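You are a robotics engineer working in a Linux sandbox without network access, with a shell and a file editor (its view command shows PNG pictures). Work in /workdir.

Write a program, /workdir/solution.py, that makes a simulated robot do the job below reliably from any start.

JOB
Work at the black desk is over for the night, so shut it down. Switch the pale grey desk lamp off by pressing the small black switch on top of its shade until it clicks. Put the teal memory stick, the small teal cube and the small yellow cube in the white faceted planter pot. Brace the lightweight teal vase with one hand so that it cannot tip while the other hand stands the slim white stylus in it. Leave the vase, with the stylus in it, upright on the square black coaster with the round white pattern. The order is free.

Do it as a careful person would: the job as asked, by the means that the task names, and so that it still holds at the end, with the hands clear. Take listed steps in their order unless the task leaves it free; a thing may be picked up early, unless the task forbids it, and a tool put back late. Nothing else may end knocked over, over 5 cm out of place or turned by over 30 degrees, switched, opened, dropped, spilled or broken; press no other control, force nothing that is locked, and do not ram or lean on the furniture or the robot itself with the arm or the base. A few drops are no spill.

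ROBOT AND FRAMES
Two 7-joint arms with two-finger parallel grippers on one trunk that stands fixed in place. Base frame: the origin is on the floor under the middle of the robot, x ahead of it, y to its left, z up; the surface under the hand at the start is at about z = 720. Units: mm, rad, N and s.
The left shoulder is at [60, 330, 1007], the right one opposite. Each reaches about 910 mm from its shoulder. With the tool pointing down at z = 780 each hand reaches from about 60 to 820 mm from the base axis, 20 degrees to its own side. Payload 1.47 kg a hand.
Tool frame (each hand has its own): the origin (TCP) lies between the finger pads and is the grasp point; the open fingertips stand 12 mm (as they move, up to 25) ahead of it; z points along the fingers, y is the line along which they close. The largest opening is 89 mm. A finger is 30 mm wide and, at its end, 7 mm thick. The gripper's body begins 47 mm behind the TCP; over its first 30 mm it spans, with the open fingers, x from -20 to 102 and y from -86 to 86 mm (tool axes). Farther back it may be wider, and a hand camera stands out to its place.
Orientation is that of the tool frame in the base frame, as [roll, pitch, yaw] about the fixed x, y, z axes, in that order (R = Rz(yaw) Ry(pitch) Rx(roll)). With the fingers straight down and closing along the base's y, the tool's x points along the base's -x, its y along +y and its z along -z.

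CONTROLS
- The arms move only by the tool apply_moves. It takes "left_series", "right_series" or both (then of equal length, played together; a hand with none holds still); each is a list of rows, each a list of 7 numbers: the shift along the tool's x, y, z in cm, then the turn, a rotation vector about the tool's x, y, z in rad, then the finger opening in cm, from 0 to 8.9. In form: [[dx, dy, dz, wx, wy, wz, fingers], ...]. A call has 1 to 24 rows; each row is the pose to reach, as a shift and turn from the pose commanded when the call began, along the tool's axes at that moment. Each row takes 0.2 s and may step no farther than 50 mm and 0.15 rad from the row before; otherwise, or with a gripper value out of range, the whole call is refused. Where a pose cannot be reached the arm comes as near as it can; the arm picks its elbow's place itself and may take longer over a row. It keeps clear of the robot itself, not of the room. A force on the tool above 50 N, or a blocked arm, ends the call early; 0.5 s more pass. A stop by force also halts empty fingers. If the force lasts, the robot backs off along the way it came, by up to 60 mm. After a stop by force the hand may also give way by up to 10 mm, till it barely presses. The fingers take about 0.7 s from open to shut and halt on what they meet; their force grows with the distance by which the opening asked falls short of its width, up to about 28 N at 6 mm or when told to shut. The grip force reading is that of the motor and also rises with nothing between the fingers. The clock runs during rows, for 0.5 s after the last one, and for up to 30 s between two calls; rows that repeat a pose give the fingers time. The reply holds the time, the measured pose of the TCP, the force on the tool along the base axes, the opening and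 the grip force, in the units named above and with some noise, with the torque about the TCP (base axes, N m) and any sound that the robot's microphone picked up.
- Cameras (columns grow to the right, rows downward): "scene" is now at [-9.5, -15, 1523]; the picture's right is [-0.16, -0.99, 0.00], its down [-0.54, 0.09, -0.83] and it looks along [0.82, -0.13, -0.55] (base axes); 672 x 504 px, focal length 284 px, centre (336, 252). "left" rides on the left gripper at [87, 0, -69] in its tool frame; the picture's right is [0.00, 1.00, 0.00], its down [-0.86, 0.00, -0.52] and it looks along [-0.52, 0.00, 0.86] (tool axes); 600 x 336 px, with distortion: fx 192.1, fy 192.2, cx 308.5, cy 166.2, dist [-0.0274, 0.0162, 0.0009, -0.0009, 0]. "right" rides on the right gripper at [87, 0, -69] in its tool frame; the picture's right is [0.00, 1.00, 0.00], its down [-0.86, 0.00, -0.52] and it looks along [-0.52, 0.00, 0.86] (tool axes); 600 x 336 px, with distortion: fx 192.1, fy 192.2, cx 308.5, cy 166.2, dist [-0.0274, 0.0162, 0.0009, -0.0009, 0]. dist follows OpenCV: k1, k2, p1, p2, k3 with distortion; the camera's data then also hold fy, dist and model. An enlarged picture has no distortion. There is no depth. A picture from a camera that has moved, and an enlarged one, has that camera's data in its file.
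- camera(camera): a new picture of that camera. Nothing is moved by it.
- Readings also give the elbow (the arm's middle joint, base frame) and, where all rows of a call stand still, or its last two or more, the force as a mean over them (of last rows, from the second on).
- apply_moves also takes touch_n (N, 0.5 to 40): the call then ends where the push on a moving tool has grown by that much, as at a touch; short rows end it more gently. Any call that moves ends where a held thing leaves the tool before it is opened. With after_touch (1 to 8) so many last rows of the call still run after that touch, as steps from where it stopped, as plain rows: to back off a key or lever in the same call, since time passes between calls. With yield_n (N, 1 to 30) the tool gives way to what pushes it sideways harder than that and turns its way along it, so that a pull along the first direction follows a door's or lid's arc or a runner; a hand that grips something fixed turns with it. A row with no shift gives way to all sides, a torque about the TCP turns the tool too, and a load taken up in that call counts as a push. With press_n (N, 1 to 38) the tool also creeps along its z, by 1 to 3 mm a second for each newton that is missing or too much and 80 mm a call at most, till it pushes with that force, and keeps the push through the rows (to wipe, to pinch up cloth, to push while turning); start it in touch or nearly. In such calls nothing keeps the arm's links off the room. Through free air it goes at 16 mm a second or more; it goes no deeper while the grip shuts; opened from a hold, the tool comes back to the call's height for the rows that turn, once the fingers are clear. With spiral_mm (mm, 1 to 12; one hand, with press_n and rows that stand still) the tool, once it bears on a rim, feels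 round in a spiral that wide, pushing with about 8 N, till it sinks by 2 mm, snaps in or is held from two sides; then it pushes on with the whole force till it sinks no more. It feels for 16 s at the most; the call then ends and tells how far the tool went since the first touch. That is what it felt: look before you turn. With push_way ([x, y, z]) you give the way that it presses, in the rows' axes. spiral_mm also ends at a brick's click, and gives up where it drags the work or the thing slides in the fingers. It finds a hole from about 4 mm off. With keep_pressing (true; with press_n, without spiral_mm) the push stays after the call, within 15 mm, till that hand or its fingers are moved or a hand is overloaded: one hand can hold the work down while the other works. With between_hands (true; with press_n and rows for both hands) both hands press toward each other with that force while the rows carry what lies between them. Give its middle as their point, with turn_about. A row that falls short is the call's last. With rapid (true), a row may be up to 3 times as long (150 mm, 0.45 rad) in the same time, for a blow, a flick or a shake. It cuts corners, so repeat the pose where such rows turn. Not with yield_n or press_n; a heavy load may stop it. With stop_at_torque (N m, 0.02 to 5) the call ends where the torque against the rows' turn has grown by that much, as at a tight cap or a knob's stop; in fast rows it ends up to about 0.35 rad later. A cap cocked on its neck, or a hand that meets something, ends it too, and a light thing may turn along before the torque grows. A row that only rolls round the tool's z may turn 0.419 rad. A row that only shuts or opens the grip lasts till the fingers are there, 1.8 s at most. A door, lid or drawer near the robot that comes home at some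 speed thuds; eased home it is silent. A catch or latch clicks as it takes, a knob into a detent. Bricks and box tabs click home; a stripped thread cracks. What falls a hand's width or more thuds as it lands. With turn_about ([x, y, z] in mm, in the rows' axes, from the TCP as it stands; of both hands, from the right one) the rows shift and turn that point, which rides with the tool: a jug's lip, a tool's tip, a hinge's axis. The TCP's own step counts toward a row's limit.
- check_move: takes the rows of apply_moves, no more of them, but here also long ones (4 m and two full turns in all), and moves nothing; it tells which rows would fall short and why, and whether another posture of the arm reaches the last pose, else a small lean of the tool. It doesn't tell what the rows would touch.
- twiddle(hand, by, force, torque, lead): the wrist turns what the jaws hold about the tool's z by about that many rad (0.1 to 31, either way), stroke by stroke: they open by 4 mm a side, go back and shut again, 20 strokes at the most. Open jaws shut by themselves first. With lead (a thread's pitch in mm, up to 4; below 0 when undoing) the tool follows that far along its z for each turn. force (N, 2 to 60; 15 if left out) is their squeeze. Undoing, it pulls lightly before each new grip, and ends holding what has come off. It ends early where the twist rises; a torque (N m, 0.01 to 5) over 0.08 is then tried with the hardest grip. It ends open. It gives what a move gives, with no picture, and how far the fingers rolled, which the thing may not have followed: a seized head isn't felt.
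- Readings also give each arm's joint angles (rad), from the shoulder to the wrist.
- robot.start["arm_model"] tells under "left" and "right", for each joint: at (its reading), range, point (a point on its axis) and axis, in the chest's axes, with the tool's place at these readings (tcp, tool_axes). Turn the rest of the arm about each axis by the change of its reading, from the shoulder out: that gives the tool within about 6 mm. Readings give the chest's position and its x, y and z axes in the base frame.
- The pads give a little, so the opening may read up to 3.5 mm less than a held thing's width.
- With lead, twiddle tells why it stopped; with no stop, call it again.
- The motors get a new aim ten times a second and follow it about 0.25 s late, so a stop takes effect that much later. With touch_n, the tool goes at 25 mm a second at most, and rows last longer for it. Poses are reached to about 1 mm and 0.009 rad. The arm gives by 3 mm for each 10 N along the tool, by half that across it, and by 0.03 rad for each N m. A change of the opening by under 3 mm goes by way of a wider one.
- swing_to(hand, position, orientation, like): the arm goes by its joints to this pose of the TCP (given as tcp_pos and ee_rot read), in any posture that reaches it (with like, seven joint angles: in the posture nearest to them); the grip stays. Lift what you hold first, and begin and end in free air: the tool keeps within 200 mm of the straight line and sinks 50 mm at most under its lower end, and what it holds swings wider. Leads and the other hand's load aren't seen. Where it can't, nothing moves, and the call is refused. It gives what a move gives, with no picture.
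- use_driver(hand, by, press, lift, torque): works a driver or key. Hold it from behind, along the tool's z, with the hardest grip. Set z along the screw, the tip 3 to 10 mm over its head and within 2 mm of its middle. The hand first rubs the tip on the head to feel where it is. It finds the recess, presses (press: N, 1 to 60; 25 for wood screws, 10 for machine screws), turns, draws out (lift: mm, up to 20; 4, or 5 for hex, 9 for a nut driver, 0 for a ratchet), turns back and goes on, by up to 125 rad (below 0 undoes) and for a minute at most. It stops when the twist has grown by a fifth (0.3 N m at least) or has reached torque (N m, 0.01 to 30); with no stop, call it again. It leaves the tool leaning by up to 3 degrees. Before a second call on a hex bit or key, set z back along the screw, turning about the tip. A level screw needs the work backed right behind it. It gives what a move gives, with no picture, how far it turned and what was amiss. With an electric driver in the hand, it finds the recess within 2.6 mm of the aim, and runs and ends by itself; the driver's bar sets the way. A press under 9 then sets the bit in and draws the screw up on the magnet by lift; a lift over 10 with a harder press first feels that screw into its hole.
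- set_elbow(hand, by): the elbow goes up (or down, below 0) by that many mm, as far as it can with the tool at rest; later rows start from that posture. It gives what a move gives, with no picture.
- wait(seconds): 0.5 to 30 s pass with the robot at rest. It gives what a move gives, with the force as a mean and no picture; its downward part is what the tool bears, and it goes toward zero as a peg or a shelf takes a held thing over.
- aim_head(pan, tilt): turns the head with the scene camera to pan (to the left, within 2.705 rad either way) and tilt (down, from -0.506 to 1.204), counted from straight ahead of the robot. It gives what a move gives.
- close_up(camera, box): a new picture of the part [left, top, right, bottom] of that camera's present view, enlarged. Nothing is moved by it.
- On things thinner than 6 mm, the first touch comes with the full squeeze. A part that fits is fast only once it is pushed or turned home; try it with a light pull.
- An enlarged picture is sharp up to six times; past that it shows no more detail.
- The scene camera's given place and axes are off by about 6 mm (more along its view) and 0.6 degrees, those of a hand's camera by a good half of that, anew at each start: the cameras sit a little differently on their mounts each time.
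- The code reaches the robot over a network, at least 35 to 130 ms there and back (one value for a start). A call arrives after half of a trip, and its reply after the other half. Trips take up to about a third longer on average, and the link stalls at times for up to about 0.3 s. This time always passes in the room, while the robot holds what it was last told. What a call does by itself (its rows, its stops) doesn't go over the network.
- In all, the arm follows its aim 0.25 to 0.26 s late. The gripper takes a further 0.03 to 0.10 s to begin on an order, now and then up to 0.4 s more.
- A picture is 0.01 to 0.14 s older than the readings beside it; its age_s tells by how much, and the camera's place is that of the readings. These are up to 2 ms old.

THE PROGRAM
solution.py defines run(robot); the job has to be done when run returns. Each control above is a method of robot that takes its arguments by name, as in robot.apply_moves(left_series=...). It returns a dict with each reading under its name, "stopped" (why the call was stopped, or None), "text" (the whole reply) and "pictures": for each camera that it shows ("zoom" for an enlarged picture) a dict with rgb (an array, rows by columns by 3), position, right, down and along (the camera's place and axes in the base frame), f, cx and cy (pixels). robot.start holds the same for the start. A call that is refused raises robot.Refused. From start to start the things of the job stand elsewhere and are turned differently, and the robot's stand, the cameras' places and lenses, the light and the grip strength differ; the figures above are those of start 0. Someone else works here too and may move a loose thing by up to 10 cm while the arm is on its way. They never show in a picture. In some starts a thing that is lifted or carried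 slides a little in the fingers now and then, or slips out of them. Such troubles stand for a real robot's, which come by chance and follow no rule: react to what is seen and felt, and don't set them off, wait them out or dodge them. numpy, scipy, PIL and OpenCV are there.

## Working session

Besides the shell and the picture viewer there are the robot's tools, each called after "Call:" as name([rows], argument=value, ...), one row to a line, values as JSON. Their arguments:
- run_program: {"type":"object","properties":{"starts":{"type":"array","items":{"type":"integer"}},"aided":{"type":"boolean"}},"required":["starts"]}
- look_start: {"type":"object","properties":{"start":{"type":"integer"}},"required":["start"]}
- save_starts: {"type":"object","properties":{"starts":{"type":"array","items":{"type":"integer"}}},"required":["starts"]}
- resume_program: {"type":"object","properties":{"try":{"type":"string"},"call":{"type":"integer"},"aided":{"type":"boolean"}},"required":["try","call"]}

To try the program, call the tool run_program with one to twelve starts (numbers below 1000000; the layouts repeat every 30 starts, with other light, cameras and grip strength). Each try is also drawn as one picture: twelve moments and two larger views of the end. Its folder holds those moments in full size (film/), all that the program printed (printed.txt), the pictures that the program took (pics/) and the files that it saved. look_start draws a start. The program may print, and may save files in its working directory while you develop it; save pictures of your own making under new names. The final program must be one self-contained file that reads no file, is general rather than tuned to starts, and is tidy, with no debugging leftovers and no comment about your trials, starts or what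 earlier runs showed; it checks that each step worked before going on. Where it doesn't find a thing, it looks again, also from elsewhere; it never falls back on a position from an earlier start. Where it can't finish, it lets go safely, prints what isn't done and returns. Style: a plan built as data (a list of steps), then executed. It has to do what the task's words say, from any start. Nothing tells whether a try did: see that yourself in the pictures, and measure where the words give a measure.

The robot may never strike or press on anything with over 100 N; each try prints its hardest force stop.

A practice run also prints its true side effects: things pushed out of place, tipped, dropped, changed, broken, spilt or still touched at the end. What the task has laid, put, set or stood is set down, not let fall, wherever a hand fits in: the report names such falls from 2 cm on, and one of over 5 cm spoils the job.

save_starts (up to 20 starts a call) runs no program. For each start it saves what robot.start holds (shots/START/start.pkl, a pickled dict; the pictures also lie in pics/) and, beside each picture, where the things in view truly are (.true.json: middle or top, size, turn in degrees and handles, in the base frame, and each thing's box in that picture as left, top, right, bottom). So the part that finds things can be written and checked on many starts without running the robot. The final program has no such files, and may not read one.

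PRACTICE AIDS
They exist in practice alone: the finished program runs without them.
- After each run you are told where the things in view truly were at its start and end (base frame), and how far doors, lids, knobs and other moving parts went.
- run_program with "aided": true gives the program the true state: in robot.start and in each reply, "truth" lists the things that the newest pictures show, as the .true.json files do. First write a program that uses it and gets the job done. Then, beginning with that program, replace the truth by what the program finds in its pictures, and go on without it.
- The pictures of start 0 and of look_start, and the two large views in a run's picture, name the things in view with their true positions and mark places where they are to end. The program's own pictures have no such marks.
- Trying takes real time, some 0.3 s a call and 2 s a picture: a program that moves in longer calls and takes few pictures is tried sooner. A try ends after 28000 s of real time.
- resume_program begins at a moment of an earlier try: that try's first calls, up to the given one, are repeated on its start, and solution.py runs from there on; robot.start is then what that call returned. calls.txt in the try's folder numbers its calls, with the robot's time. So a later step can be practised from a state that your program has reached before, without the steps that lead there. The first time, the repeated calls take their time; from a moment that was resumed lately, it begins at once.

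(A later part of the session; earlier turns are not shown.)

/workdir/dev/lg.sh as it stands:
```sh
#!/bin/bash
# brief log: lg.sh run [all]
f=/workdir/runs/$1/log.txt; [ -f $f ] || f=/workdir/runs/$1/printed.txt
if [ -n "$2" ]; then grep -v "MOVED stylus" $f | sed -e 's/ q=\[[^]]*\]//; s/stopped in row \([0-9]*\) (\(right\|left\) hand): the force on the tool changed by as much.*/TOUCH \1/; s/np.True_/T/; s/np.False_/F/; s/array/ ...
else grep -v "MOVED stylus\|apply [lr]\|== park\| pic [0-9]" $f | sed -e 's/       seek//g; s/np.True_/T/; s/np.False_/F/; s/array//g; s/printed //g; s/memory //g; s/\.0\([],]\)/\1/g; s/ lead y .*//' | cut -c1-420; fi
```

View /tmp/m.png

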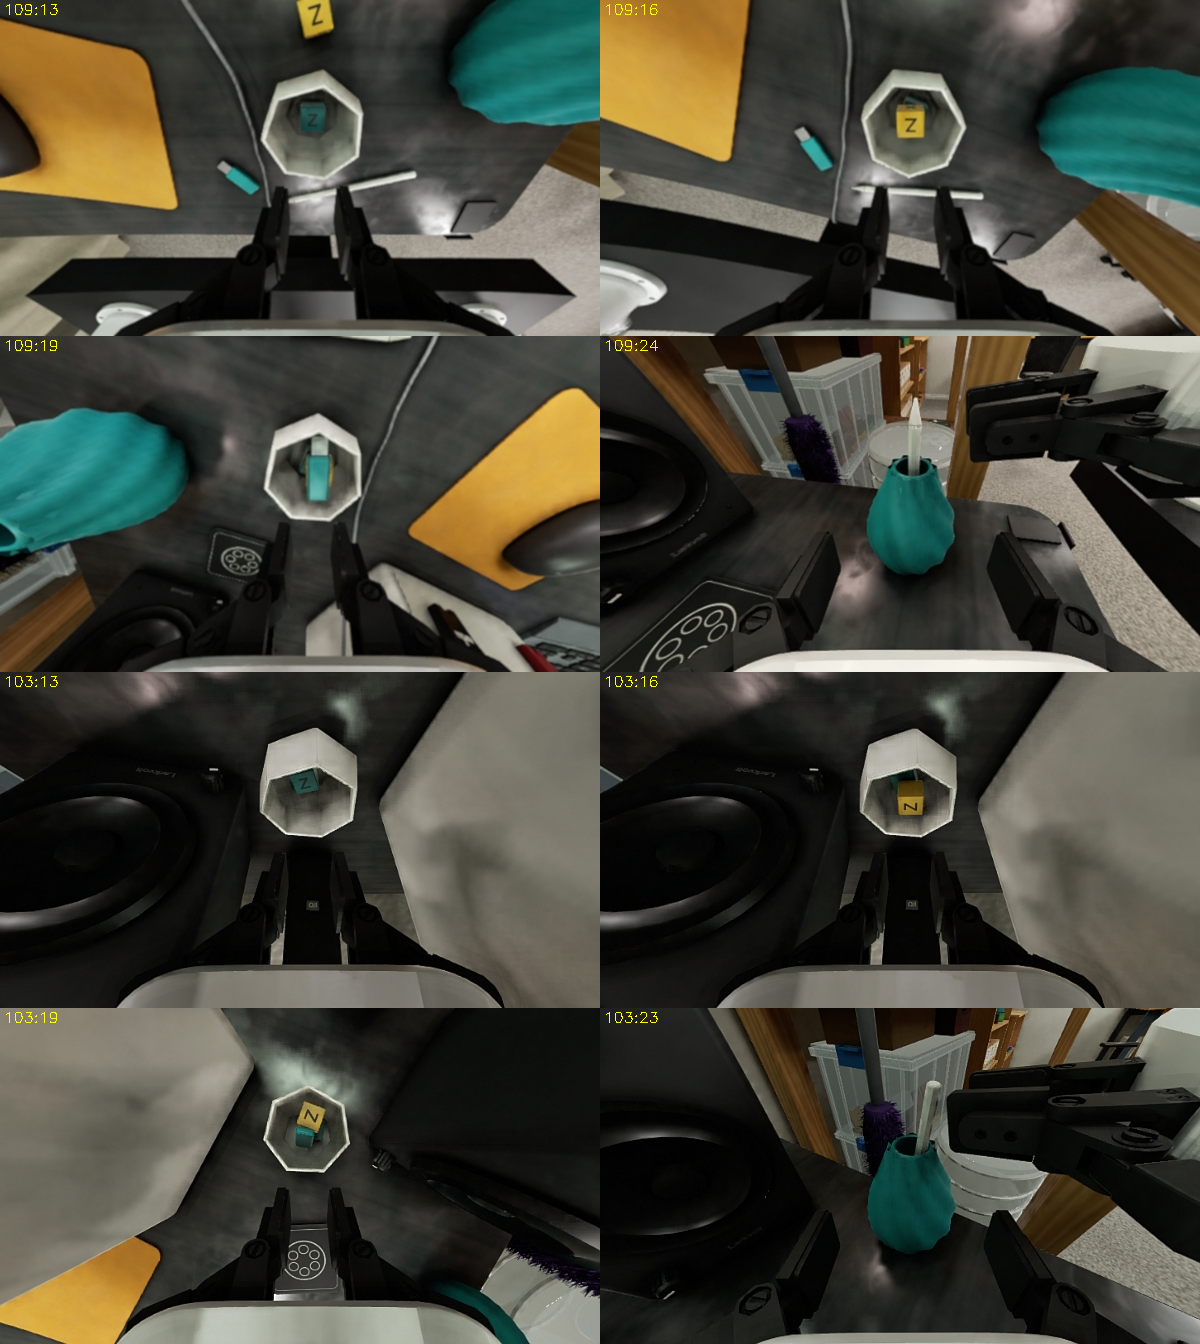

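```bash
cd /workdir && wc -l src/*.py && cat src/60_skills.py
```

```text
   157 src/10_geometry.py
   220 src/20_arm.py
   118 src/25_route.py
    74 src/30_room.py
    79 src/40_view.py
   225 src/45_finding.py
   128 src/50_body.py
   259 src/55_watcher.py
   615 src/60_skills.py
    50 src/70_plan.py
  1925 total


# ---------------------------------------------------------------- handling

# How a small thing is pinched: the width between the fingers, how high their tips stay and how the hand is turned
# to the thing; then how far from the thing's middle and at what lean (degrees) it may be done, best first.
Pinch = namedtuple("Pinch", "width above turn asides leans")
PINCHES = {
    "teal cube": Pinch(CUBE_EDGE, 10.0, 0, (0,), (0, -12, 12, -24, 24, -36, 36)),
    "yellow cube": Pinch(CUBE_EDGE, 10.0, 0, (0,), (0, -12, 12, -24, 24, -36, 36)),
    "memory stick": Pinch(18.0, 0.0, 0, (0, -7, 7), (0, -10, 10, -20, 20)),
    "stylus": Pinch(2 * STYLUS_RADIUS, 0.0, 0, (61,), (-12, 0, -20)),
}
# Pinches that only serve to bring a thing out of a tight spot.
MAKESHIFT_PINCHES = {
    "memory stick": [Pinch(53.0, 0.0, 90, (0, -6, 6, -11, 11), (0, -12, 12, -24, 24, -36, 36)),
                     Pinch(18.0, 0.0, 0, (14, -14, 21, -21), (0, -12, 12, -24, 24))],
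    "stylus": [Pinch(2 * STYLUS_RADIUS, 0.0, 0, (0, -30, 30, -55, 55), (0, -15, 15, -30, 30, -45, 45))],
}
VESSELS = {"teal cube": "planter", "yellow cube": "planter", "memory stick": "planter", "stylus": "vase"}
PAD_HALF = 15.0
CARRY_GRIP, BRACE_GRIP, CARRY_HEIGHT = 66.0, 92.0, 18.0
FACINGS = np.radians(np.arange(-180, 180, 20))
VASE_BALLS = np.array([(0, 0, z, r) for z, r in ((45, 45), (78, 37), (105, 26), (135, 20), (155, 22))]
                      + [(*point, 12) for point in hoops([(12, 24)], 8)])
Team = namedtuple("Team", "cost foot left way")


def way_to_vase(tool):
    """The open fingers come in where the vase is slim, and then sink round its belly."""
    high = shifted(tool, 22 * UP)
    return [backed(high, 70), high, tool]


def best_of_each(options, now=None):
    """The best option for each way, best first; postures far from `now` count as a little worse."""
    if now is not None:
        options = [option._replace(cost=option.cost + 0.25 * effort(option.postures[0], now)) for option in options]
    best = {}
    for option in sorted(options, key=cost_of):
        best.setdefault(option.index, option)
    return list(best.values())


class Worker(Watcher):
    """The handling that the job is made of. Anything that goes amiss raises Setback."""

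    def approach(self, hand, name, plan, space, opening=None, still_good=lambda way: True):
        """Goes to the start of the best way to a thing, and looks at the thing again from there.

        plan(thing) gives the ways and their costs, space() where to judge them. Gives the way, fitted to the look."""
        for _ in range(5):
            before = self.things[name]
            ways, costs = plan(before)
            planned = np.array(ways[self.reach(hand, ways, costs, space())])
            if opening:
                self.grip(hand, opening)
            way = self.spot(hand, name).change_since(before) @ planned
            distance, angle = span(planned[1], way[1])
            near = distance < 3 and angle < 0.06 or distance < 18 and angle < 0.25 and self.fits(hand, space(), way)
            if near and still_good(way):
                return way
        raise Setback(f"the {name} is never where it was last seen")

    def feel_to(self, hand, goal, pace=2.5):
        """Creeps towards the goal and stops at a touch; tells whether it touched."""
        stopped = self.glide(hand, goal, pace=pace, touch_n=3.0)["stopped"]
        self.check_hold(hand)
        return bool(stopped)

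    def take(self, hand, name, least, most):
        """Shuts the fingers on a thing whose width has to lie between least and most."""
        width = self.grip(hand, 0)
        if self.readings["stopped"] or not least < width < most:
            raise Setback(f"the {hand} fingers missed the {name}")
        frame = np.linalg.inv(self.tool(hand)) @ self.things[name].frame
        frame[1, 3] = 0.0
        self.held[hand] = Hold(name, frame, max(0.3 * width, 5))

    def check_hold(self, hand):
        if self.held[hand] and self.width(hand) < self.held[hand].least:
            raise Setback(f"the {self.held[hand].name} slipped out of the {hand} hand")

    def let_go(self, hand, spare):
        self.grip(hand, self.width(hand) + spare)
        self.held[hand] = self.loads[hand] = None

    def draw_back(self, hand, by=70.0):
        """Takes the open hand back the way its fingers point, or as near to that as there is room for."""
        tool, space = self.tool(hand), self.space(hand, without=self.things)
        goals = [shifted(backed(tool, share * by), up * UP) for share in (1, 0.7, 0.4) for up in (15, 0, 30)]
        ways = np.array([blend(tool, goal, (0, 0.5, 1)) for goal in goals])
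        gap, strain, _ = space.rate(np.tile(self.joints(hand), (len(ways), 1)), ways)
        self.glide(hand, goals[np.argmin(tightness(gap, strain) + 0.3 * np.arange(len(ways)))], pace=15)

    def park(self, hand):
        """Takes the hand up and out of the head's view of the work."""
        side, work = (1 if hand == "left" else -1), self.space(hand, TRAVEL_OPENING)
        work.soft, work.give = [rod(self.head.position, point, 5) for point in carry(self.desk_frame, WORK_AREA)], 72.0
        if work.clearance(self.joints(hand)[None])[0] < 25 or self.tool(hand)[2, 3] < 1000:
            self.reach(hand, [[grasp(np.array([x, side * y, z]), facing, lean)]
                              for x, y, z in ((330, 330, 1230), (330, 330, 1050), (200, 500, 1280), (150, 650, 1280))
                              for facing in FACINGS[::2] for lean in (-0.6, 0.0, 0.6)], work=work)

    def park_left(self):
        try:
            self.park("left")
        except NoRoom:
            self.park("right")
            self.park("left")

    def take_stock(self):
        """Clears the head's view and finds where everything is now; gives the picture."""
        self.park_left()
        self.park("right")
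        overview = self.overview()
        self.survey(overview)
        self.at_rest = True
        return overview

    def hover(self, point):
        """Takes the right hand to where its camera overlooks the desk round a point, given in the desk's frame."""
        point = carry(self.desk_frame, point)
        self.reach("right", [[grasp(point, facing, lean, 210)] for facing in FACINGS for lean in (-0.3, 0, 0.3, 0.6)])

    def get_bearings(self):
        """Looks the desk over with the head, and checks that against a look from the right hand."""
        overview = self.take_stock()
        self.hover(WORK_MIDDLE)
        self.align_head(overview)

    def search(self, *names):
        """Looks for things whose places are not known, with the head and then the right hand; gives those not found."""
        missing = lambda: [name for name in names if name not in self.things and name not in self.stowed]
        if missing() and not self.at_rest:
            self.take_stock()
        for point in SEARCH_POINTS:
            if missing():
                with contextlib.suppress(NoRoom):
                    self.hover(point)
                    self.scan("right", missing())
        return missing()

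    def need(self, *names):
        missing = self.search(*names)
        if missing:
            raise Setback("not to be found: " + ", ".join(missing))

    def recover(self):
        """After a setback: puts down what the hands hold, takes them clear, and looks afresh."""
        for hand in ("right", "left"):
            hold = self.held[hand]
            if hold and self.width(hand) > hold.least and hand == "right":
                self.put_vase_aside() if hold.name == "vase" else self.put_aside()
                continue
            vessel = hold and self.things.get(VESSELS.get(hold.name))
            if vessel and apart(self.tool(hand)[:3, 3], vessel.foot) < 90:
                self.offered.add(hold.name)
            if self.tool(hand)[2, 3] < DESK_Z + 200:
                self.let_go(hand, 8 if self.tool(hand)[2, 2] < -0.75 else WIDE_OPEN)
                self.draw_back(hand)
            self.held[hand] = self.loads[hand] = None
        self.take_stock()

    # ---- the lamp

    def switch_lamp_off(self):
        switch, axis = self.find_switch(), self.desk_frame[:3, :3] @ SWITCH_AXIS
        ways = []
        for facing in math.atan2(axis[1], axis[0]) + np.radians([-40, -30, -20, -10, 0, 10]):
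            along = unit(heading(facing) - axis * (heading(facing) @ axis))
            axes = np.column_stack([-axis, np.cross(axis, along), along]) @ about((0, 1, 0), radians(-4))
            on_it = pose(axes, switch - axes @ (-PAD_HALF, 0, 16))
            ways.append([shifted(on_it, -30 * axis), shifted(on_it, -7 * axis), shifted(on_it, 9 * axis)])
        clear, near, deep = ways[self.reach("right", ways, work=self.space("right", 1.0, without=["lamp cap"]))]
        self.grip("right", 0)
        before = self.lamp_glow()
        self.move("right", near, pace=10)
        for force in (2.5, 2.0, 2.0):
            reply = self.glide("right", deep, pace=0.8, touch_n=force)
            if "click" in reply["text"] or not reply["stopped"]:
                break
        self.glide("right", shifted(self.tool("right"), -10 * axis), pace=3)
        self.move("right", clear, pace=10)
        if self.lamp_glow() > before * (0.97 if "click" in reply["text"] else 0.85):
            raise Setback("the lamp's light has not gone out")
        self.lamp_off = True

    def find_switch(self):
        """Sights the switch with the right hand's camera from two sides."""
        guess, sightings = carry(self.desk_frame, SWITCH_PLACE), []
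        ahead = math.atan2(self.desk_frame[1, 0], self.desk_frame[0, 0])
        for facing, distance in ((-15, 120), (30, 85), (-25, 85), (10, 70)):
            self.reach("right", [[grasp(guess, ahead + radians(facing + turn), radians(lean), distance)]
                                 for turn in (-8, 0, 8) for lean in (80, 85, 90)])
            sightings += self.sight_switch(self.look("right"))
            switch = meeting_point(sightings)
            if switch is not None:
                self.align_desk(switch)
                return switch
        raise Setback("the lamp's switch is not to be seen")

    # ---- small things

    def lead_gap(self, tool, width, opening):
        """How far the lead stays from the fingers, and from the space between them, as they close on this width."""
        tip, half = tip_reach(width), opening / 2 + 7
        jaws = block((-PAD_HALF, PAD_HALF), (-half, half), (tip - 45, tip)).moved(tool)
        return jaws.distance(beads(2, *self.lead[::3])[:, :3]).min() - LEAD_RADIUS

    def finger_room(self, name, width, tool):
        """The widest fair opening for a pinch at this pose, and the gap that it leaves to the thing's neighbours."""
        near = [solid for other, thing in self.things.items() if other != name for solid in thing.solids()]
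        for spare in (18, 13, 9, 6):
            balls = finger_balls(width + spare)
            gap = min(*gap_to(near, carry(tool, balls[:, :3])) - balls[:, 3], self.lead_gap(tool, width, width + spare))
            if gap > 2:
                break
        return width + spare, gap

    def slide_out(self, thing, grip):
        """The shift that draws a flat thing, held at `grip`, out from under the lead; none if it lies free."""
        solid, = thing.solids()
        if solid.half[2] > 8 or solid.distance(beads(2, *self.lead[::3])[:, :3]).min() > 0:
            return np.zeros(3)
        crossing, across = self.lead[solid.distance(self.lead).argmin()], self.desk_frame[:3, 1]
        away = across * np.sign((grip - crossing) @ across)
        return away * ((crossing - solid.middle) @ away + np.abs(away @ solid.rotation) @ solid.half + 15)

    def pinch_ways(self, thing, pinch, shun_lead=False):
        """Ways to look at a thing, pinch it and lift it, and their costs."""
        sides, ways, costs = KINDS[thing.name].sides, [], []
        others = [solid for name, other in self.things.items() if name not in (thing.name, "coaster") for solid in other.solids()]
        spine = carry(thing.frame, np.linspace(-1, 1, 9)[:, None] * (KINDS[thing.name].solids[0].half[0], 0, 0) + 5 * UP)
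        for side, aside, lean in itertools.product(range(sides), pinch.asides, np.radians(pinch.leans)):
            facing = thing.yaw + radians(pinch.turn) + side * 2 * math.pi / sides
            tip = thing.foot + aside * heading(facing) + UP * (pinch.above + PAD_HALF * abs(math.sin(lean)))
            tool = grasp(tip, facing, lean, tip_reach(pinch.width))
            opening, gap = self.finger_room(thing.name, pinch.width, tool)
            if shun_lead and self.lead_gap(tool, pinch.width, opening) < 1:
                continue
            slide = self.slide_out(thing, tip)
            swept = gap_to(others, spine + np.linspace(0, 1, 6)[:, None, None] * slide).min() if slide.any() else 99
            bump = gap_to(self.in_room(UNEVEN), tip) < 18 and not pinch.above
            ways.append([backed(tool, 75), backed(tool, 30), tool, shifted(tool, slide + 6 * UP), shifted(tool, slide + 35 * UP)])
            costs.append(5 * abs(lean - radians(pinch.leans[0])) + 0.4 * pinch.asides.index(aside)
                         + (pinch.width + 18 - opening) / 8 + max(2 - gap, 0) + 1.5 * bump
                         + np.linalg.norm(slide) / 40 + max(12 - swept, 0))
        if not ways:
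            raise NoRoom(f"the lead is in the way at the {thing.name}")
        return ways, costs

    def pinch_space(self, pinch, without=()):
        flat = [name for name in self.things if name not in ("planter", "vase")]
        return self.space("right", pinch.width + 14, without=[*flat, *without])

    def pick(self, name, pinch, shun_lead):
        """Pinches a small thing with the right hand and lifts it."""
        self.openings["right"] = min(pinch.width + 18, TRAVEL_OPENING)
        _, above, tool, drawn, lifted = self.approach(
            "right", name, lambda thing: self.pinch_ways(thing, pinch, shun_lead), lambda: self.pinch_space(pinch),
            still_good=lambda way: not shun_lead or self.lead_gap(way[2], pinch.width, pinch.width + 6) > -0.5)
        self.openings["right"], _ = self.finger_room(name, pinch.width, tool)
        self.move("right", above, backed(tool, 16), pace=15)
        if self.feel_to("right", tool if pinch.above else shifted(tool, -2 * UP)):
            if self.tool("right")[2, 3] > tool[2, 3] + 11 - pinch.above / 2:
                raise Setback(f"the fingers came down on something beside the {name}")
            self.glide("right", shifted(self.tool("right"), 1.2 * UP))
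        self.take("right", name, min(pinch.width / 2, 5), pinch.width + min(0.3 * pinch.width, 8))
        solid = KINDS[name].solids[0].moved(self.held["right"].frame)
< truncated lines 283-371 >
...l_to("right", shifted(deep, shift), pace=2.8)
            top = carry(self.tool("right") @ self.held["right"].frame, 2 * KINDS[name].solids[0].middle)
            if top[2] < DESK_Z + PLANTER_HEIGHT + 2:
                break
            self.move("right", over, pace=10)
        else:
            raise Setback(f"the {name} does not go into the planter")
        self.let_go("right", 7)
        self.offered.add(name)
        self.move("right", shifted(over, shift), backed(over, 8), view, pace=12)

    # ---- the vase

    def vase_paths(self, start, goal):
        """The best few paths for the vase's foot, low over the desk and round whatever is there, with their costs."""
        bends = carry(self.desk_frame, [(x, y, DESK_Z) for x in range(45, 400, 35) for y in range(45, 440, 35)])
        bends = np.vstack([(start + goal) / 2, bends])
        legs = np.stack([np.linalg.norm(bends - end, axis=1) for end in (start, goal)]) + 1e-6
        shares, first = np.linspace(0, 1, 17)[:, None, None], (legs[0] / legs.sum(0))[:, None]
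        tracks = np.swapaxes(start + (bends - start) * np.minimum(shares / first, 1)
                             + (goal - bends) * np.maximum((shares - first) / (1 - first), 0), 0, 1)
        heights = np.repeat([CARRY_HEIGHT, 35, 80], len(tracks))
        paths = np.tile(tracks, (3, 1, 1)) + heights[:, None, None] * UP
        balls = paths[:, 1:-1, None] + VASE_BALLS[:, :3]
        gaps = np.minimum(gap_to(self.obstacles(without=["vase"]), balls), self.gap_to_lead(balls) + 4) - VASE_BALLS[:, 3]
        gaps = gaps.min(2)
        costs = (tightness(np.maximum(gaps + 10, 0)).mean(1) + np.maximum(-gaps.min(1), 0) / 2 + heights / 18
                 + np.tile(legs.sum(0), 3) / 200)
        chosen = []
        for k in np.argsort(costs)[:60]:
            if all(np.abs(paths[k] - paths[other]).max() > 30 for other in chosen):
                chosen.append(k)
        return [(costs[k], paths[k, ::2]) for k in chosen[:3]]

    def vase_space(self):
        return self.space("right", WIDE_OPEN, without=["vase"])

    def carry_ways(self, vase, goal):
        """Whole ways to take the vase, carry it upright to the goal and leave it there."""
        grips, ends = list(itertools.product(FACINGS, np.radians((54, 66, 80)))), []
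        for foot in (vase.foot, goal):
            ways = [way_to_vase(grasp(foot + UP * CARRY_GRIP, facing, lean, 3)) for facing, lean in grips]
            ends.append(best_of_each(self.vase_space().rank(self.joints("right"), ways)))
        pairs = [(a.cost + b.cost + 0.6 * abs(turn), grips[a.index], turn) for a, b in itertools.product(*ends)
                 for turn in [wrapped(grips[b.index][0] - grips[a.index][0])] if grips[a.index][1] == grips[b.index][1]]
        pairs = sorted(pairs, key=lambda pair: pair[0])[:40]
        ways, costs = [], []
        for (cost, path), (_, (facing, lean), turn) in itertools.product(self.vase_paths(vase.foot, goal), pairs):
            facings = facing + turn * np.r_[0, np.linspace(0, 1, len(path)), 1]
            tools = [grasp(foot + UP * CARRY_GRIP, f, lean, 3) for foot, f in zip([vase.foot, *path, goal], facings)]
            ways.append([*way_to_vase(tools[0]), *tools[1:-1], *way_to_vase(tools[-1])[::-1]])
            costs.append(cost + 0.3 * abs(turn) + 1.0 * (lean < radians(60)))
        if not ways:
            raise NoRoom("the right arm has no room to carry the vase")
        return ways, costs

    def carry_vase(self, goal, onto=None):
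        """Carries the vase with the right hand to the goal, which is looked at on the way if it is a thing."""
        _, high, tool, *path, down, _, _ = self.approach(
            "right", "vase", lambda vase: self.carry_ways(vase, goal), self.vase_space, WIDE_OPEN)
        self.move("right", backed(high, 45), high, pace=14)
        self.move("right", tool, pace=6)
        self.take("right", "vase", 72, 87)
        foot = self.held["right"].frame[:3, 3]
        self.bear_vase(path[:1], pace=8)
        if onto:
            far = max(sum(apart(carry(step, foot), goal) > 105 for step in path), 1)
            self.bear_vase(path[1:far])
            self.things["vase"] = Thing("vase", carry(self.tool("right"), foot))
            if not self.glance("right", onto):
                self.take_in(self.look_closely(goal + hoops([(0, 180)])), [onto], goal, STRAY)
            path, seen = path[far - 1:], self.things[onto].foot
            if apart(seen, goal) > 20:
                raise Setback(f"the {onto} is not where it was")
            goal = at_height(seen, goal[2])
        miss = at_height(goal - carry(down, foot), 0)
        self.bear_vase([shifted(step, miss * (k + 1) / len(path)) for k, step in enumerate(path)])
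        self.set_vase_down(shifted(down, miss))

    def bear_vase(self, steps, pace=22.0):
        """Moves with the vase in hand, and makes sure on the way that it has not sunk in the fingers."""
        for k in range(0, len(steps), 3):
            self.move("right", *steps[k:k + 3], pace=pace)
            if self.width("right") < 76:
                raise Setback("the vase slides in the fingers")

    def set_vase_down(self, tool):
        """Lowers the vase at this tool pose till it stands, lets go and draws back."""
        self.feel_to("right", shifted(tool, -6 * UP), pace=2.0)
        foot = (self.tool("right") @ self.held["right"].frame)[:3, 3]
        self.things["vase"] = Thing("vase", at_height(foot, DESK_Z))
        self.let_go("right", WIDE_OPEN)
        clear, high, _ = way_to_vase(self.tool("right"))
        self.glide("right", high, clear, pace=10)

    def put_vase_aside(self):
        """Sets the vase down on the nearest free piece of desk that the hand can go straight to."""
        tool = self.tool("right")
        foot = at_height((tool @ self.held["right"].frame)[:3, 3], DESK_Z)
        spots = foot + np.array([r * heading(a) for r in (0, 15, 30, 50, 75, 100) for a in FACINGS[::2]])
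        room = gap_to(self.obstacles(without=["vase"]), spots)
        inside = carry(np.linalg.inv(self.desk_frame), spots)[:, :2].min(1)
        ways = np.array([[tool, shifted(tool, (spot - foot) / 2), shifted(tool, spot - foot)] for spot in spots])
        gap, _, _ = self.vase_space().rate(np.tile(self.joints("right"), (len(ways), 1)), ways)
        k = np.argmin(np.linalg.norm(spots - foot, axis=1) + 5 * np.maximum(45 - np.minimum(room, inside), 0)
                      + 10 * np.maximum(4 - gap, 0))
        self.glide("right", ways[k, -1], pace=15)
        self.set_vase_down(at_level(ways[k, -1], DESK_Z + CARRY_GRIP))

    def put_vase_on_coaster(self):
        self.need("vase", "coaster")
        self.carry_vase(at_height(self.things["coaster"].foot, DESK_Z + COASTER_HEIGHT), onto="coaster")
        self.take_stock()
        self.need("vase", "coaster")
        if not self.vase_on_coaster():
            raise Setback("the vase does not stand on the middle of the coaster")

    def vase_on_coaster(self):
        return {"vase", "coaster"} <= set(self.things) and apart(self.things["vase"].foot, self.things["coaster"].foot) < 18

    # ---- the stylus

    def brace_ways(self, foot):
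        tools = [grasp(foot + UP * BRACE_GRIP, facing, lean, 3)
                 for facing in np.radians(np.arange(-120, 20, 20)) for lean in np.radians([78, 88])]
        return [[backed(tool, 75), tool] for tool in tools]

    def standing_ways(self, foot, lean, tip):
        """Ways to lower a stylus, whose tip is at `tip` in the tool frame, from over the vase to its floor."""
        ways = []
        for facing in FACINGS:
            axes = tool_axes(facing, lean)
            down = pose(axes, foot + 3 * UP - axes @ tip)
            ways.append([shifted(down, UP * (VASE_HEIGHT + 25)), shifted(down, UP * 70), backed(down, 35), down])
        return ways

    def standing_space(self, left_at=None):
        space = self.space("right", 30.0, without=["vase", "stylus"], other_at=left_at)
        space.load = None
        return space

    def teams(self, feet, costs, lean, tip):
        """Ways for the left hand to brace the vase at one of the places while the right lowers the stylus.

        Gives them best first, one for each way of the right hand; the left camera sees how the stylus hangs."""
        ways = {"left": np.array([self.brace_ways(foot) for foot in feet]),
                "right": np.array([self.standing_ways(foot, lean, tip) for foot in feet])}
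        spaces = {"left": self.space("left", WIDE_OPEN, ["vase", "stylus"], [self.arms["right"].home]),
                  "right": self.standing_space([self.arms["left"].home])}
        options = [best_of_each(spaces[hand].rank(self.joints(hand), np.concatenate(ways[hand])), self.joints(hand))
                   for hand in ("left", "right")]
        pairs, teams = [], {}
        for left, right in itertools.product(*options):
            (place, i), (right_place, j) = divmod(left.index, ways["left"].shape[1]), divmod(right.index, len(FACINGS))
            way = ways["right"][right_place, j]
            if place == right_place and abs(way[0, :3, 1] @ ways["left"][place, i, 0, :3, 2]) > 0.55:
                pairs.append((Team(costs[place] + left.cost + right.cost, feet[place], left, way), right))
        for team, right in sorted(pairs, key=lambda pair: pair[0].cost)[:200]:
            gap = ball_gaps(*self.arms["left"].balls(team.left.postures[[0, 1, 1, 1]], WIDE_OPEN),
                            *self.arms["right"].balls(right.postures, 30.0)).min()
            team = team._replace(cost=team.cost + tightness(gap))
            if gap > LEAST_GAP and (right.index not in teams or team.cost < teams[right.index].cost):
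                teams[right.index] = team
        if not teams:
            raise NoRoom("the hands have no room to work together at the vase")
        return sorted(teams.values(), key=cost_of)

    def bring_vase_to_hand(self):
        """Moves the vase, unless both hands can work well where it stands and it leaves room to take the stylus."""
        here, pinch = self.things["vase"].foot, PINCHES["stylus"]
        feet = np.vstack([here, self.free_spots(62, without=["vase"])])
        costs = np.array([3.0 * (apart(foot, here) > 0) + apart(foot, here) / 300 for foot in feet])
        beyond_lead = (feet - self.lead[0]) @ self.desk_frame[:3, 1] > 0
        costs += 4.0 * beyond_lead * (costs > 0)
        picks = best_of_each(self.pinch_space(pinch, ["vase"]).rank(
            self.joints("right"), *self.pinch_ways(self.things["stylus"], pinch)))
        if picks:
            middles, radii = self.arms["right"].balls(np.array([pick.postures[2] for pick in picks]), TRAVEL_OPENING)
            for k, foot in enumerate(feet):
                gaps = (gap_to(Thing("vase", foot).solids(), middles) - radii).min(1)
                costs[k] += min(np.min([pick.cost - picks[0].cost for pick in picks] + tightness(gaps - 8)), 8)
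        lean = radians(pinch.leans[0])
        tip = tool_axes(0, lean).T @ (-STYLUS_HALF - pinch.asides[0], 0, 0) + (0, 0, tip_reach(pinch.width))
        teams = self.teams(feet, costs, math.pi / 2 + lean, tip)
        for foot in list(dict.fromkeys(tuple(team.foot) for team in teams))[:4]:
            if apart(foot, here) == 0:
                return
            with contextlib.suppress(NoRoom):
                return self.carry_vase(np.array(foot))
        raise NoRoom("the vase cannot be brought to where both hands reach it")

    def hold_stylus_over_vase(self, lean, tip):
        """Brings the stylus over the vase in a posture that leaves the left hand room; gives the way down."""
        for team in self.teams([self.things["vase"].foot], [0.0], lean, tip)[:4]:
            with contextlib.suppress(NoRoom):
                self.reach("right", [team.way], work=self.standing_space(team.left.postures))
                return team.way
        raise NoRoom("the right arm cannot bring the stylus over the vase")

    def brace_vase(self, way):
        """Takes hold of the vase with the left hand, clear of the right arm on its way down."""
        postures = self.standing_space().rate(self.joints("right")[None], np.array([way]))[2][0]

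        def plan(vase):
            ways = self.brace_ways(vase.foot)
            return ways, [20 * max(0.55 - abs(way[0, :3, 1] @ start[:3, 2]), 0) for start, _ in ways]

        _, brace = self.approach("left", "vase", plan, lambda: self.space("left", WIDE_OPEN, ["vase"], postures), WIDE_OPEN)
        self.move("left", backed(brace, 50), brace, pace=14)
        self.take("left", "vase", 50, 82)

    def stand_stylus(self):
        """Stands the stylus in the vase with the right hand while the left braces the vase."""
        self.need("stylus", "vase")
        self.bring_vase_to_hand()
        self.fetch("stylus")
        frame = self.held["right"].frame
        down = frame[:3, 0] * -np.sign(frame[0, 0])
        tip, lean = carry(frame, STYLUS_RADIUS * UP) + STYLUS_HALF * down, math.acos(down[2])
        way = self.hold_stylus_over_vase(lean, tip)
        self.brace_vase(way)
        if apart(self.things["vase"].foot, carry(way[0], tip)) > 22:
            ways = self.standing_ways(self.things["vase"].foot, lean, tip)
            costs = [20 * max(0.55 - abs(way[0][:3, 1] @ self.tool("left")[:3, 2]), 0) for way in ways]
            self.reach("right", ways, costs, self.standing_space())
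        self.lower_stylus(tip, down)
        self.let_go("right", 20)
        self.offered.add("stylus")
        self.glide("right", backed(self.tool("right"), 35), pace=12)
        self.let_go("left", WIDE_OPEN)
        self.glide("left", backed(self.tool("left"), 75), pace=15)
        if not self.seen_in_vase(self.look("left")):
            raise Setback("the stylus is not to be seen in the vase")
        self.stowed.add("stylus")
        self.park_left()

    def lower_stylus(self, tip, down):
        """Aims the stylus at the vase's mouth by the left camera, and lowers it to the vase's floor."""
        offsets = itertools.cycle((0, 6, -6))
        for _ in range(6):
            self.check_hold("right")
            mouth, tip, down = self.sight_stylus(tip, down)
            tool = self.tool("right")
            over = shifted(tool, mouth + 14 * UP - carry(tool, tip))
            if apart(carry(tool, tip), mouth) > 12:
                self.move("right", shifted(over, 12 * UP), pace=8)
                continue
            over = shifted(over, next(offsets) * at_height(self.tool("left")[:3, 2], 0))
            self.move("right", over, pace=8)
            if not self.feel_to("right", shifted(over, -34 * UP), pace=3.0):
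                break
            self.move("right", shifted(over, 12 * UP), pace=8)
        else:
            raise Setback("the stylus does not find the vase's mouth")
        floor = shifted(over, -UP * (VASE_HEIGHT + 14))
        if not self.feel_to("right", shifted(floor, 14 * UP), pace=5.0):
            self.feel_to("right", shifted(floor, -5 * UP), pace=1.5)
```

```bash
cd /workdir && cat src/70_plan.py && dev/lg.sh 014_start109 all | grep -n MOVED | head -30
```

```text
# ---------------------------------------------------------------- the plan

# Each step: its words, the skill and what it is given, and how to tell that the step is done.
Step = namedtuple("Step", "words skill arguments done")
PLAN = [
    Step("switch the lamp off", "switch_lamp_off", (), lambda worker: worker.lamp_off),
    Step("find the things on the desk", "get_bearings", (), lambda worker: worker.head_aligned),
    Step("put the teal cube in the planter", "stow", ("teal cube",), lambda worker: "teal cube" in worker.stowed),
    Step("put the yellow cube in the planter", "stow", ("yellow cube",), lambda worker: "yellow cube" in worker.stowed),
    Step("put the memory stick in the planter", "stow", ("memory stick",), lambda worker: "memory stick" in worker.stowed),
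    Step("stand the stylus in the braced vase", "stand_stylus", (), lambda worker: "stylus" in worker.stowed),
    Step("leave the vase on the coaster", "put_vase_on_coaster", (), Worker.vase_on_coaster),
    Step("take the hands clear and look the desk over", "take_stock", (), lambda worker: worker.at_rest),
]
ROUNDS, GOES_AT_A_STEP = 3, 3


def attempt(action, *arguments):
    """Runs the action, and gives the setback that it met, if any."""
    try:
        action(*arguments)
    except Setback as setback:
        print(f"Setback: {setback}.")
        return setback
    return None


def carry_out(worker, step):
    """Has a few goes at a step. Where room is short, the hand may push the hanging lead a little farther aside."""
    worker.lead_give = LEAD_GIVE
    for _ in range(GOES_AT_A_STEP):
        if step.done(worker):
            return
        setback = attempt(getattr(worker, step.skill), *step.arguments)
        if isinstance(setback, NoRoom):
            worker.lead_give += LEAD_GIVE
        for _ in range(GOES_AT_A_STEP):
            setback = setback and attempt(worker.recover)


def run(robot):
    worker = Worker(robot)
    if not attempt(worker.get_ready):
        for _ in range(ROUNDS):
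            for step in PLAN:
                carry_out(worker, step)
    left_over = [step.words for step in PLAN if not step.done(worker)]
    print("Not done: " + "; ".join(left_over) + "." if left_over else "The desk is shut down.")
127:      MOVED memory stick [460.0, -19.0, 772.0] -> [467.0, -54.0, 773.0]
128:      MOVED printed planter [465.0, -22.0, 752.0] -> [467.0, -34.0, 761.0]
129:      MOVED test cube [466.0, -20.0, 735.0] -> [469.0, -26.0, 745.0]
130:      MOVED test cube2 [465.0, -17.0, 757.0] -> [467.0, -55.0, 754.0]
138:      MOVED printed planter [468.0, -33.0, 761.0] -> [472.0, -32.0, 760.0]
139:      MOVED test cube [470.0, -25.0, 745.0] -> [474.0, -25.0, 744.0]
145:      MOVED memory stick [471.0, -52.0, 773.0] -> [471.0, -14.0, 733.0]
146:      MOVED printed planter [473.0, -32.0, 760.0] -> [470.0, -14.0, 752.0]
147:      MOVED test cube [475.0, -25.0, 744.0] -> [473.0, 1.0, 735.0]
148:      MOVED test cube2 [469.0, -53.0, 754.0] -> [466.0, -28.0, 735.0]
```

```bash
cd /workdir && dev/lg.sh 014_start109 all 220 | sed -n 100,160p
```

```text
  [68] t=151.2 (1+5s) apply r6 [511.8, -172.7, 810.0] F=[0.7, 0.2, -0.2] w=88.9  
  [69] t=152.7 (0+4s) apply r4 [512.8, -170.4, 786.5] F=[-0.7, 0.3, 0.7] w=88.9  
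  [70] t=154.2 (0+8s) apply r1 [513.0, -170.8, 786.8] F=[-0.09, 0.16, 0.18] w=81.5  
  [71] t=155.3 (0+6s) apply r3 [512.6, -171.4, 804.8] F=[-0.5, -1.1, -0.7] w=81.5  
  [72] t=156.1 (0+3s) apply r1 [505.0, -154.2, 805.3] F=[-0.8, -1.1, 0.0] w=81.5  
  [73] t=157.0 (0+4s) apply r2 [490.9, -155.7, 805.8] F=[0.1, -0.1, -0.3] w=81.5  
  [74] t=158.0 (0+4s) apply r2 [473.4, -181.4, 804.8] F=[0.3, 0.5, -0.4] w=81.5  
  [75] t=160.8 (0+12s) apply r12 [472.3, -182.4, 786.9] F=[-0.3, -0.6, 1.7] w=81.5 TOUCH 12
  [76] t=161.8 (0+7s) apply r1 [471.5, -182.3, 787.0] F=[-0.22, 0.05, 0.3] w=89.0  
  [77] t=164.3 (0+6s) apply r10 [423.6, -142.3, 836.9] F=[-0.5, -0.3, 0.4] w=89.0  
== pick stylus  
  [78] t=170.9 (2+17s) apply r23 [348.1, 16.2, 822.4] F=[-0.1, 1.3, 0.5] w=27.0  
  [79] camera right pic 21
       seek vase 0.22       seek planter 0.85       seek stylus 1.00    >> glance stylus [373.0, -64.0] 106 err [-0.2, 0.1] 1 lead y [-5.0, -1.0, -1.0, -0.0, 1.0, 1.0, -1.0]
  [80] t=174.4 (2+8s) apply r5 [354.1, 1.9, 762.4] F=[-0.1, -0.6, 0.9] w=27.0  
  [81] t=176.7 (0+6s) apply r7 [355.1, 0.7, 747.8] F=[0.6, -0.3, -0.3] w=27.0 TOUCH 7
  [82] t=177.4 (0+4s) apply r1 [354.0, 1.1, 748.8] F=[0.6, 0.5, -0.7] w=27.0  
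  [83] t=178.4 (0+4s) apply r1 [354.0, 1.1, 748.7] F=[0.06, 0.09, -0.06] w=8.4  
  [84] t=179.7 (0+6s) apply r4 [356.1, -1.1, 782.5] F=[-1.0, 0.2, 0.8] w=8.4  
  [85] t=186.3 (2+24s) apply r20 [449.4, -184.0, 1019.8] F=[-0.4, 0.1, 0.2] w=8.4  
== brace_vase 
  [86] t=187.5 (0+7s) apply l1 [327.2, 330.2, 1229.6] F=[0.18, 0.08, 0.29] w=39.5  
  [87] t=193.0 (1+21s) apply l18 [462.2, -111.1, 827.8] F=[0.1, 0.7, 0.0] w=39.5  
  [88] t=194.2 (0+4s) apply l1 [461.8, -111.1, 827.7] F=[-0.06, 0.11, -0.12] w=88.7  
  [89] camera left pic 22
       seek planter 0.18       seek vase 0.96    >> glance vase [476.0, -185.0] 0 err [0.1, -0.1] 0
  [90] t=196.9 (1+13s) apply l6 [475.1, -180.5, 814.1] F=[0.5, -1.1, 1.4] w=88.7  
      MOVED memory stick [460.0, -19.0, 772.0] -> [467.0, -54.0, 773.0]
      MOVED printed planter [465.0, -22.0, 752.0] -> [467.0, -34.0, 761.0]
      MOVED test cube [466.0, -20.0, 735.0] -> [469.0, -26.0, 745.0]
      MOVED test cube2 [465.0, -17.0, 757.0] -> [467.0, -55.0, 754.0]
  [91] t=198.4 (0+12s) apply l1 [475.1, -180.4, 813.7] F=[0.11, 0.0, 0.49] w=66.9  
== lower_stylus [-143.    0.   54.] [-1.  0.  0.]
  [92] camera left pic 23
    >> sight_stylus (([ 475.3, -184.7,  840. ]), 'tip', ([-142.6,    0.4,   54.2]), ([-142.6,    0.4,   54.2]), 'down', ([-0.98,  0.  ,  0.2 ]), ([-0.98,  0.  ,  0.2 ]), 'middle', ([ 473.7, -183.9,  952.2]), [('printed v
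  [93] t=199.6 (0+8s) apply r2 [450.7, -183.6, 1005.0] F=[0.8, 0.0, -0.9] w=8.4  
  [94] t=202.5 (0+23s) apply r12 [450.7, -185.6, 970.7] F=[-0.5, -0.3, 0.2] w=8.4  
  [95] t=206.7 (0+33s) apply r18 [452.4, -183.9, 884.4] F=[0.7, -0.2, 0.2] w=8.4  
      MOVED printed planter [468.0, -33.0, 761.0] -> [472.0, -32.0, 760.0]
      MOVED test cube [470.0, -25.0, 745.0] -> [474.0, -25.0, 744.0]
  [96] t=209.3 (0+18s) apply r13 [450.8, -184.4, 874.1] F=[-0.5, 0.1, 1.0] w=8.4 TOUCH 10
  [97] t=210.2 (0+8s) apply r1 [450.4, -185.5, 873.9] F=[0.04, -0.26, 0.32] w=28.2  
  [98] t=211.4 (0+7s) apply r3 [416.2, -185.1, 881.1] F=[0.4, 0.6, -0.6] w=28.2  
  [99] t=212.5 (0+6s) apply l1 [475.1, -180.5, 813.8] F=[-0.12, 0.09, 0.29] w=88.8  
  [100] t=214.3 (0+7s) apply l6 [461.7, -107.3, 829.4] F=[-0.8, 0.4, 0.2] w=88.8  
      MOVED memory stick [471.0, -52.0, 773.0] -> [471.0, -14.0, 733.0]
      MOVED printed planter [473.0, -32.0, 760.0] -> [470.0, -14.0, 752.0]
      MOVED test cube [475.0, -25.0, 744.0] -> [473.0, 1.0, 735.0]
      MOVED test cube2 [469.0, -53.0, 754.0] -> [466.0, -28.0, 735.0]
  [101] camera left pic 24
    >> seen_in_vase (F, [('printed vase', [476.0, -185.0, 780.0], 0), ('stylus', [475.0, -184.0, 807.0], 90)])
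Setback: the stylus is not to be seen in the vase.
== recover
  [102] t=215.8 (0+3s) apply r1 [415.9, -185.2, 881.3] F=[0.09, 0.14, -0.01] w=88.9  
  [103] t=217.0 (0+3s) apply r3 [388.9, -185.8, 902.9] F=[-0.5, 0.1, 0.3] w=88.9  
  [104] t=217.8 (0+2s) apply l1 [463.1, -107.3, 829.2] F=[0.09, -0.16, 0.04] w=88.8  
  [105] t=219.3 (0+4s) apply l5 [451.5, -40.6, 858.7] F=[0.8, 0.8, 1.0] w=88.8  
== park left
  [106] t=220.5 (0+3s) apply l1 [451.8, -40.5, 858.7] F=[0.07, -0.08, 0.24] w=39.8  
  [107] t=224.9 (1+10s) apply l13 [328.6, 330.6, 1049.2] F=[-1.0, 0.3, -0.1] w=39.8  
== park right
```

```bash
cd /workdir && sed -n 280,375p src/60_skills.py
```

```text
            try:
                self.pick(name, pinch, shun_lead)
            except NoRoom:
                continue
            if pinch is not PINCHES[name]:
                self.put_aside()
                self.pick(name, PINCHES[name], True)
            return
        raise NoRoom(f"the right hand has no room to take the {name}")

    def free_spots(self, radius, without=()):
        """Even places on the desk, near the robot, with so much room round them."""
        spots = carry(self.desk_frame, [(x, y, DESK_Z) for x in range(55, 270, 35) for y in range(75, 400, 35)])
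        return spots[(gap_to(self.obstacles(without), spots) > radius) & (self.gap_to_bumps(spots) > 36)]

    def gap_to_bumps(self, points):
        return np.minimum(gap_to(self.in_room(UNEVEN), points), self.gap_to_lead(points))

    def gap_to_lead(self, points):
        return spatial.KDTree(self.lead).query(points)[0] - LEAD_RADIUS

    def put_aside(self):
        """Lays the small thing that the right hand holds on a free part of the desk."""
        name, frame, _ = self.held["right"]
        if name == "stylus" and self.tool("right")[2, 2] > -0.75:
            self.glide("right", at_level(self.tool("right"), DESK_Z + VASE_HEIGHT + 175), pace=15)
        ends = np.linspace(-1, 1, 5)[:, None] * (KINDS[name].solids[0].half[0], 0, 0)
        obstacles, places, costs = self.obstacles(), [], []
        for spot, yaw in itertools.product(self.free_spots(35), FACINGS[::2]):
            place = Thing(name, spot, yaw)
            room = min(gap_to(obstacles, carry(place.frame, ends)).min(), self.gap_to_bumps(carry(place.frame, ends)).min() + 10)
            if room > 30 and carry(np.linalg.inv(self.desk_frame) @ place.frame, ends)[:, :2].min() > 30:
                places.append(place)
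                costs.append(max(110 - room, 0) / 25)
        if not places:
            raise NoRoom(f"there is no free place for the {name}")
        order = np.argsort(costs)[:120]
        tools = [places[k].frame @ np.linalg.inv(frame) for k in order]
        ways = [[shifted(tool, 45 * UP), shifted(tool, 2 * UP), backed(tool, 60)] for tool in tools]
        k = self.reach("right", ways, np.array(costs)[order], self.space("right", self.width("right") + 14))
        self.move("right", shifted(tools[k], 25 * UP), pace=15)
        self.feel_to("right", shifted(tools[k], -3 * UP))
        self.things[name] = places[order[k]]
        self.let_go("right", 12)
        self.move("right", backed(self.tool("right"), 60), pace=15)

    def planter_ways(self, planter):
        """The held thing's ways into the planter: from a look at it, over the mouth, down as far as fingers go."""
        hold, ways, costs = self.held["right"], [], []
        middle = carry(hold.frame, KINDS[hold.name].solids[0].middle)
        held_lean = math.asin(hold.frame[0, 2])
        for facing, lean in itertools.product(FACINGS, np.radians([0, -7, 7, -14, 14, -22, 22])):
            axes, depth = tool_axes(facing, lean), 45 - 30 * abs(lean)
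            inside = pose(axes, planter.foot + UP * (PLANTER_HEIGHT - 6) - axes @ (middle[0], 0, tip_reach(20)))
            over = backed(inside, 28 + 25 * abs(lean))
            ways.append([shifted(over, 14 * UP - 30 * heading(facing)), over, backed(inside, 6 - depth)])
            costs.append(6 * abs(lean) + 2 * abs(lean - held_lean))
        return ways, costs

    def stow(self, name):
        """Puts a small thing in the planter; one that has left the hand there already is only looked at."""
        self.need("planter", "vase")
        if name in self.offered and self.search(name):
            mouth = self.things["planter"].foot + UP * PLANTER_HEIGHT
            self.reach("right", [[grasp(mouth, facing, lean, 75)] for facing in FACINGS for lean in (0, 0.3)])
        else:
            self.need(name)
            self.fetch(name)
            self.lower_into_planter(name)
        if not self.seen_in_planter(name):
            raise Setback(f"the {name} is not to be seen in the planter")
        self.stowed.add(name)

    def lower_into_planter(self, name):
        space = lambda: self.space("right", self.width("right") + 8, without=["planter"])
        for offset in (0, 6, -6):
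            view, over, deep = self.approach("right", "planter", self.planter_ways, space)
            shift = offset * over[:3, 0]
            self.move("right", shifted(over, shift), pace=15)
            self.feel_to("right", shifted(deep, shift), pace=2.8)
            top = carry(self.tool("right") @ self.held["right"].frame, 2 * KINDS[name].solids[0].middle)
            if top[2] < DESK_Z + PLANTER_HEIGHT + 2:
                break
            self.move("right", over, pace=10)
        else:
            raise Setback(f"the {name} does not go into the planter")
        self.let_go("right", 7)
        self.offered.add(name)
        self.move("right", shifted(over, shift), backed(over, 8), view, pace=12)

    # ---- the vase

    def vase_paths(self, start, goal):
        """The best few paths for the vase's foot, low over the desk and round whatever is there, with their costs."""
        bends = carry(self.desk_frame, [(x, y, DESK_Z) for x in range(45, 400, 35) for y in range(45, 440, 35)])
        bends = np.vstack([(start + goal) / 2, bends])
```

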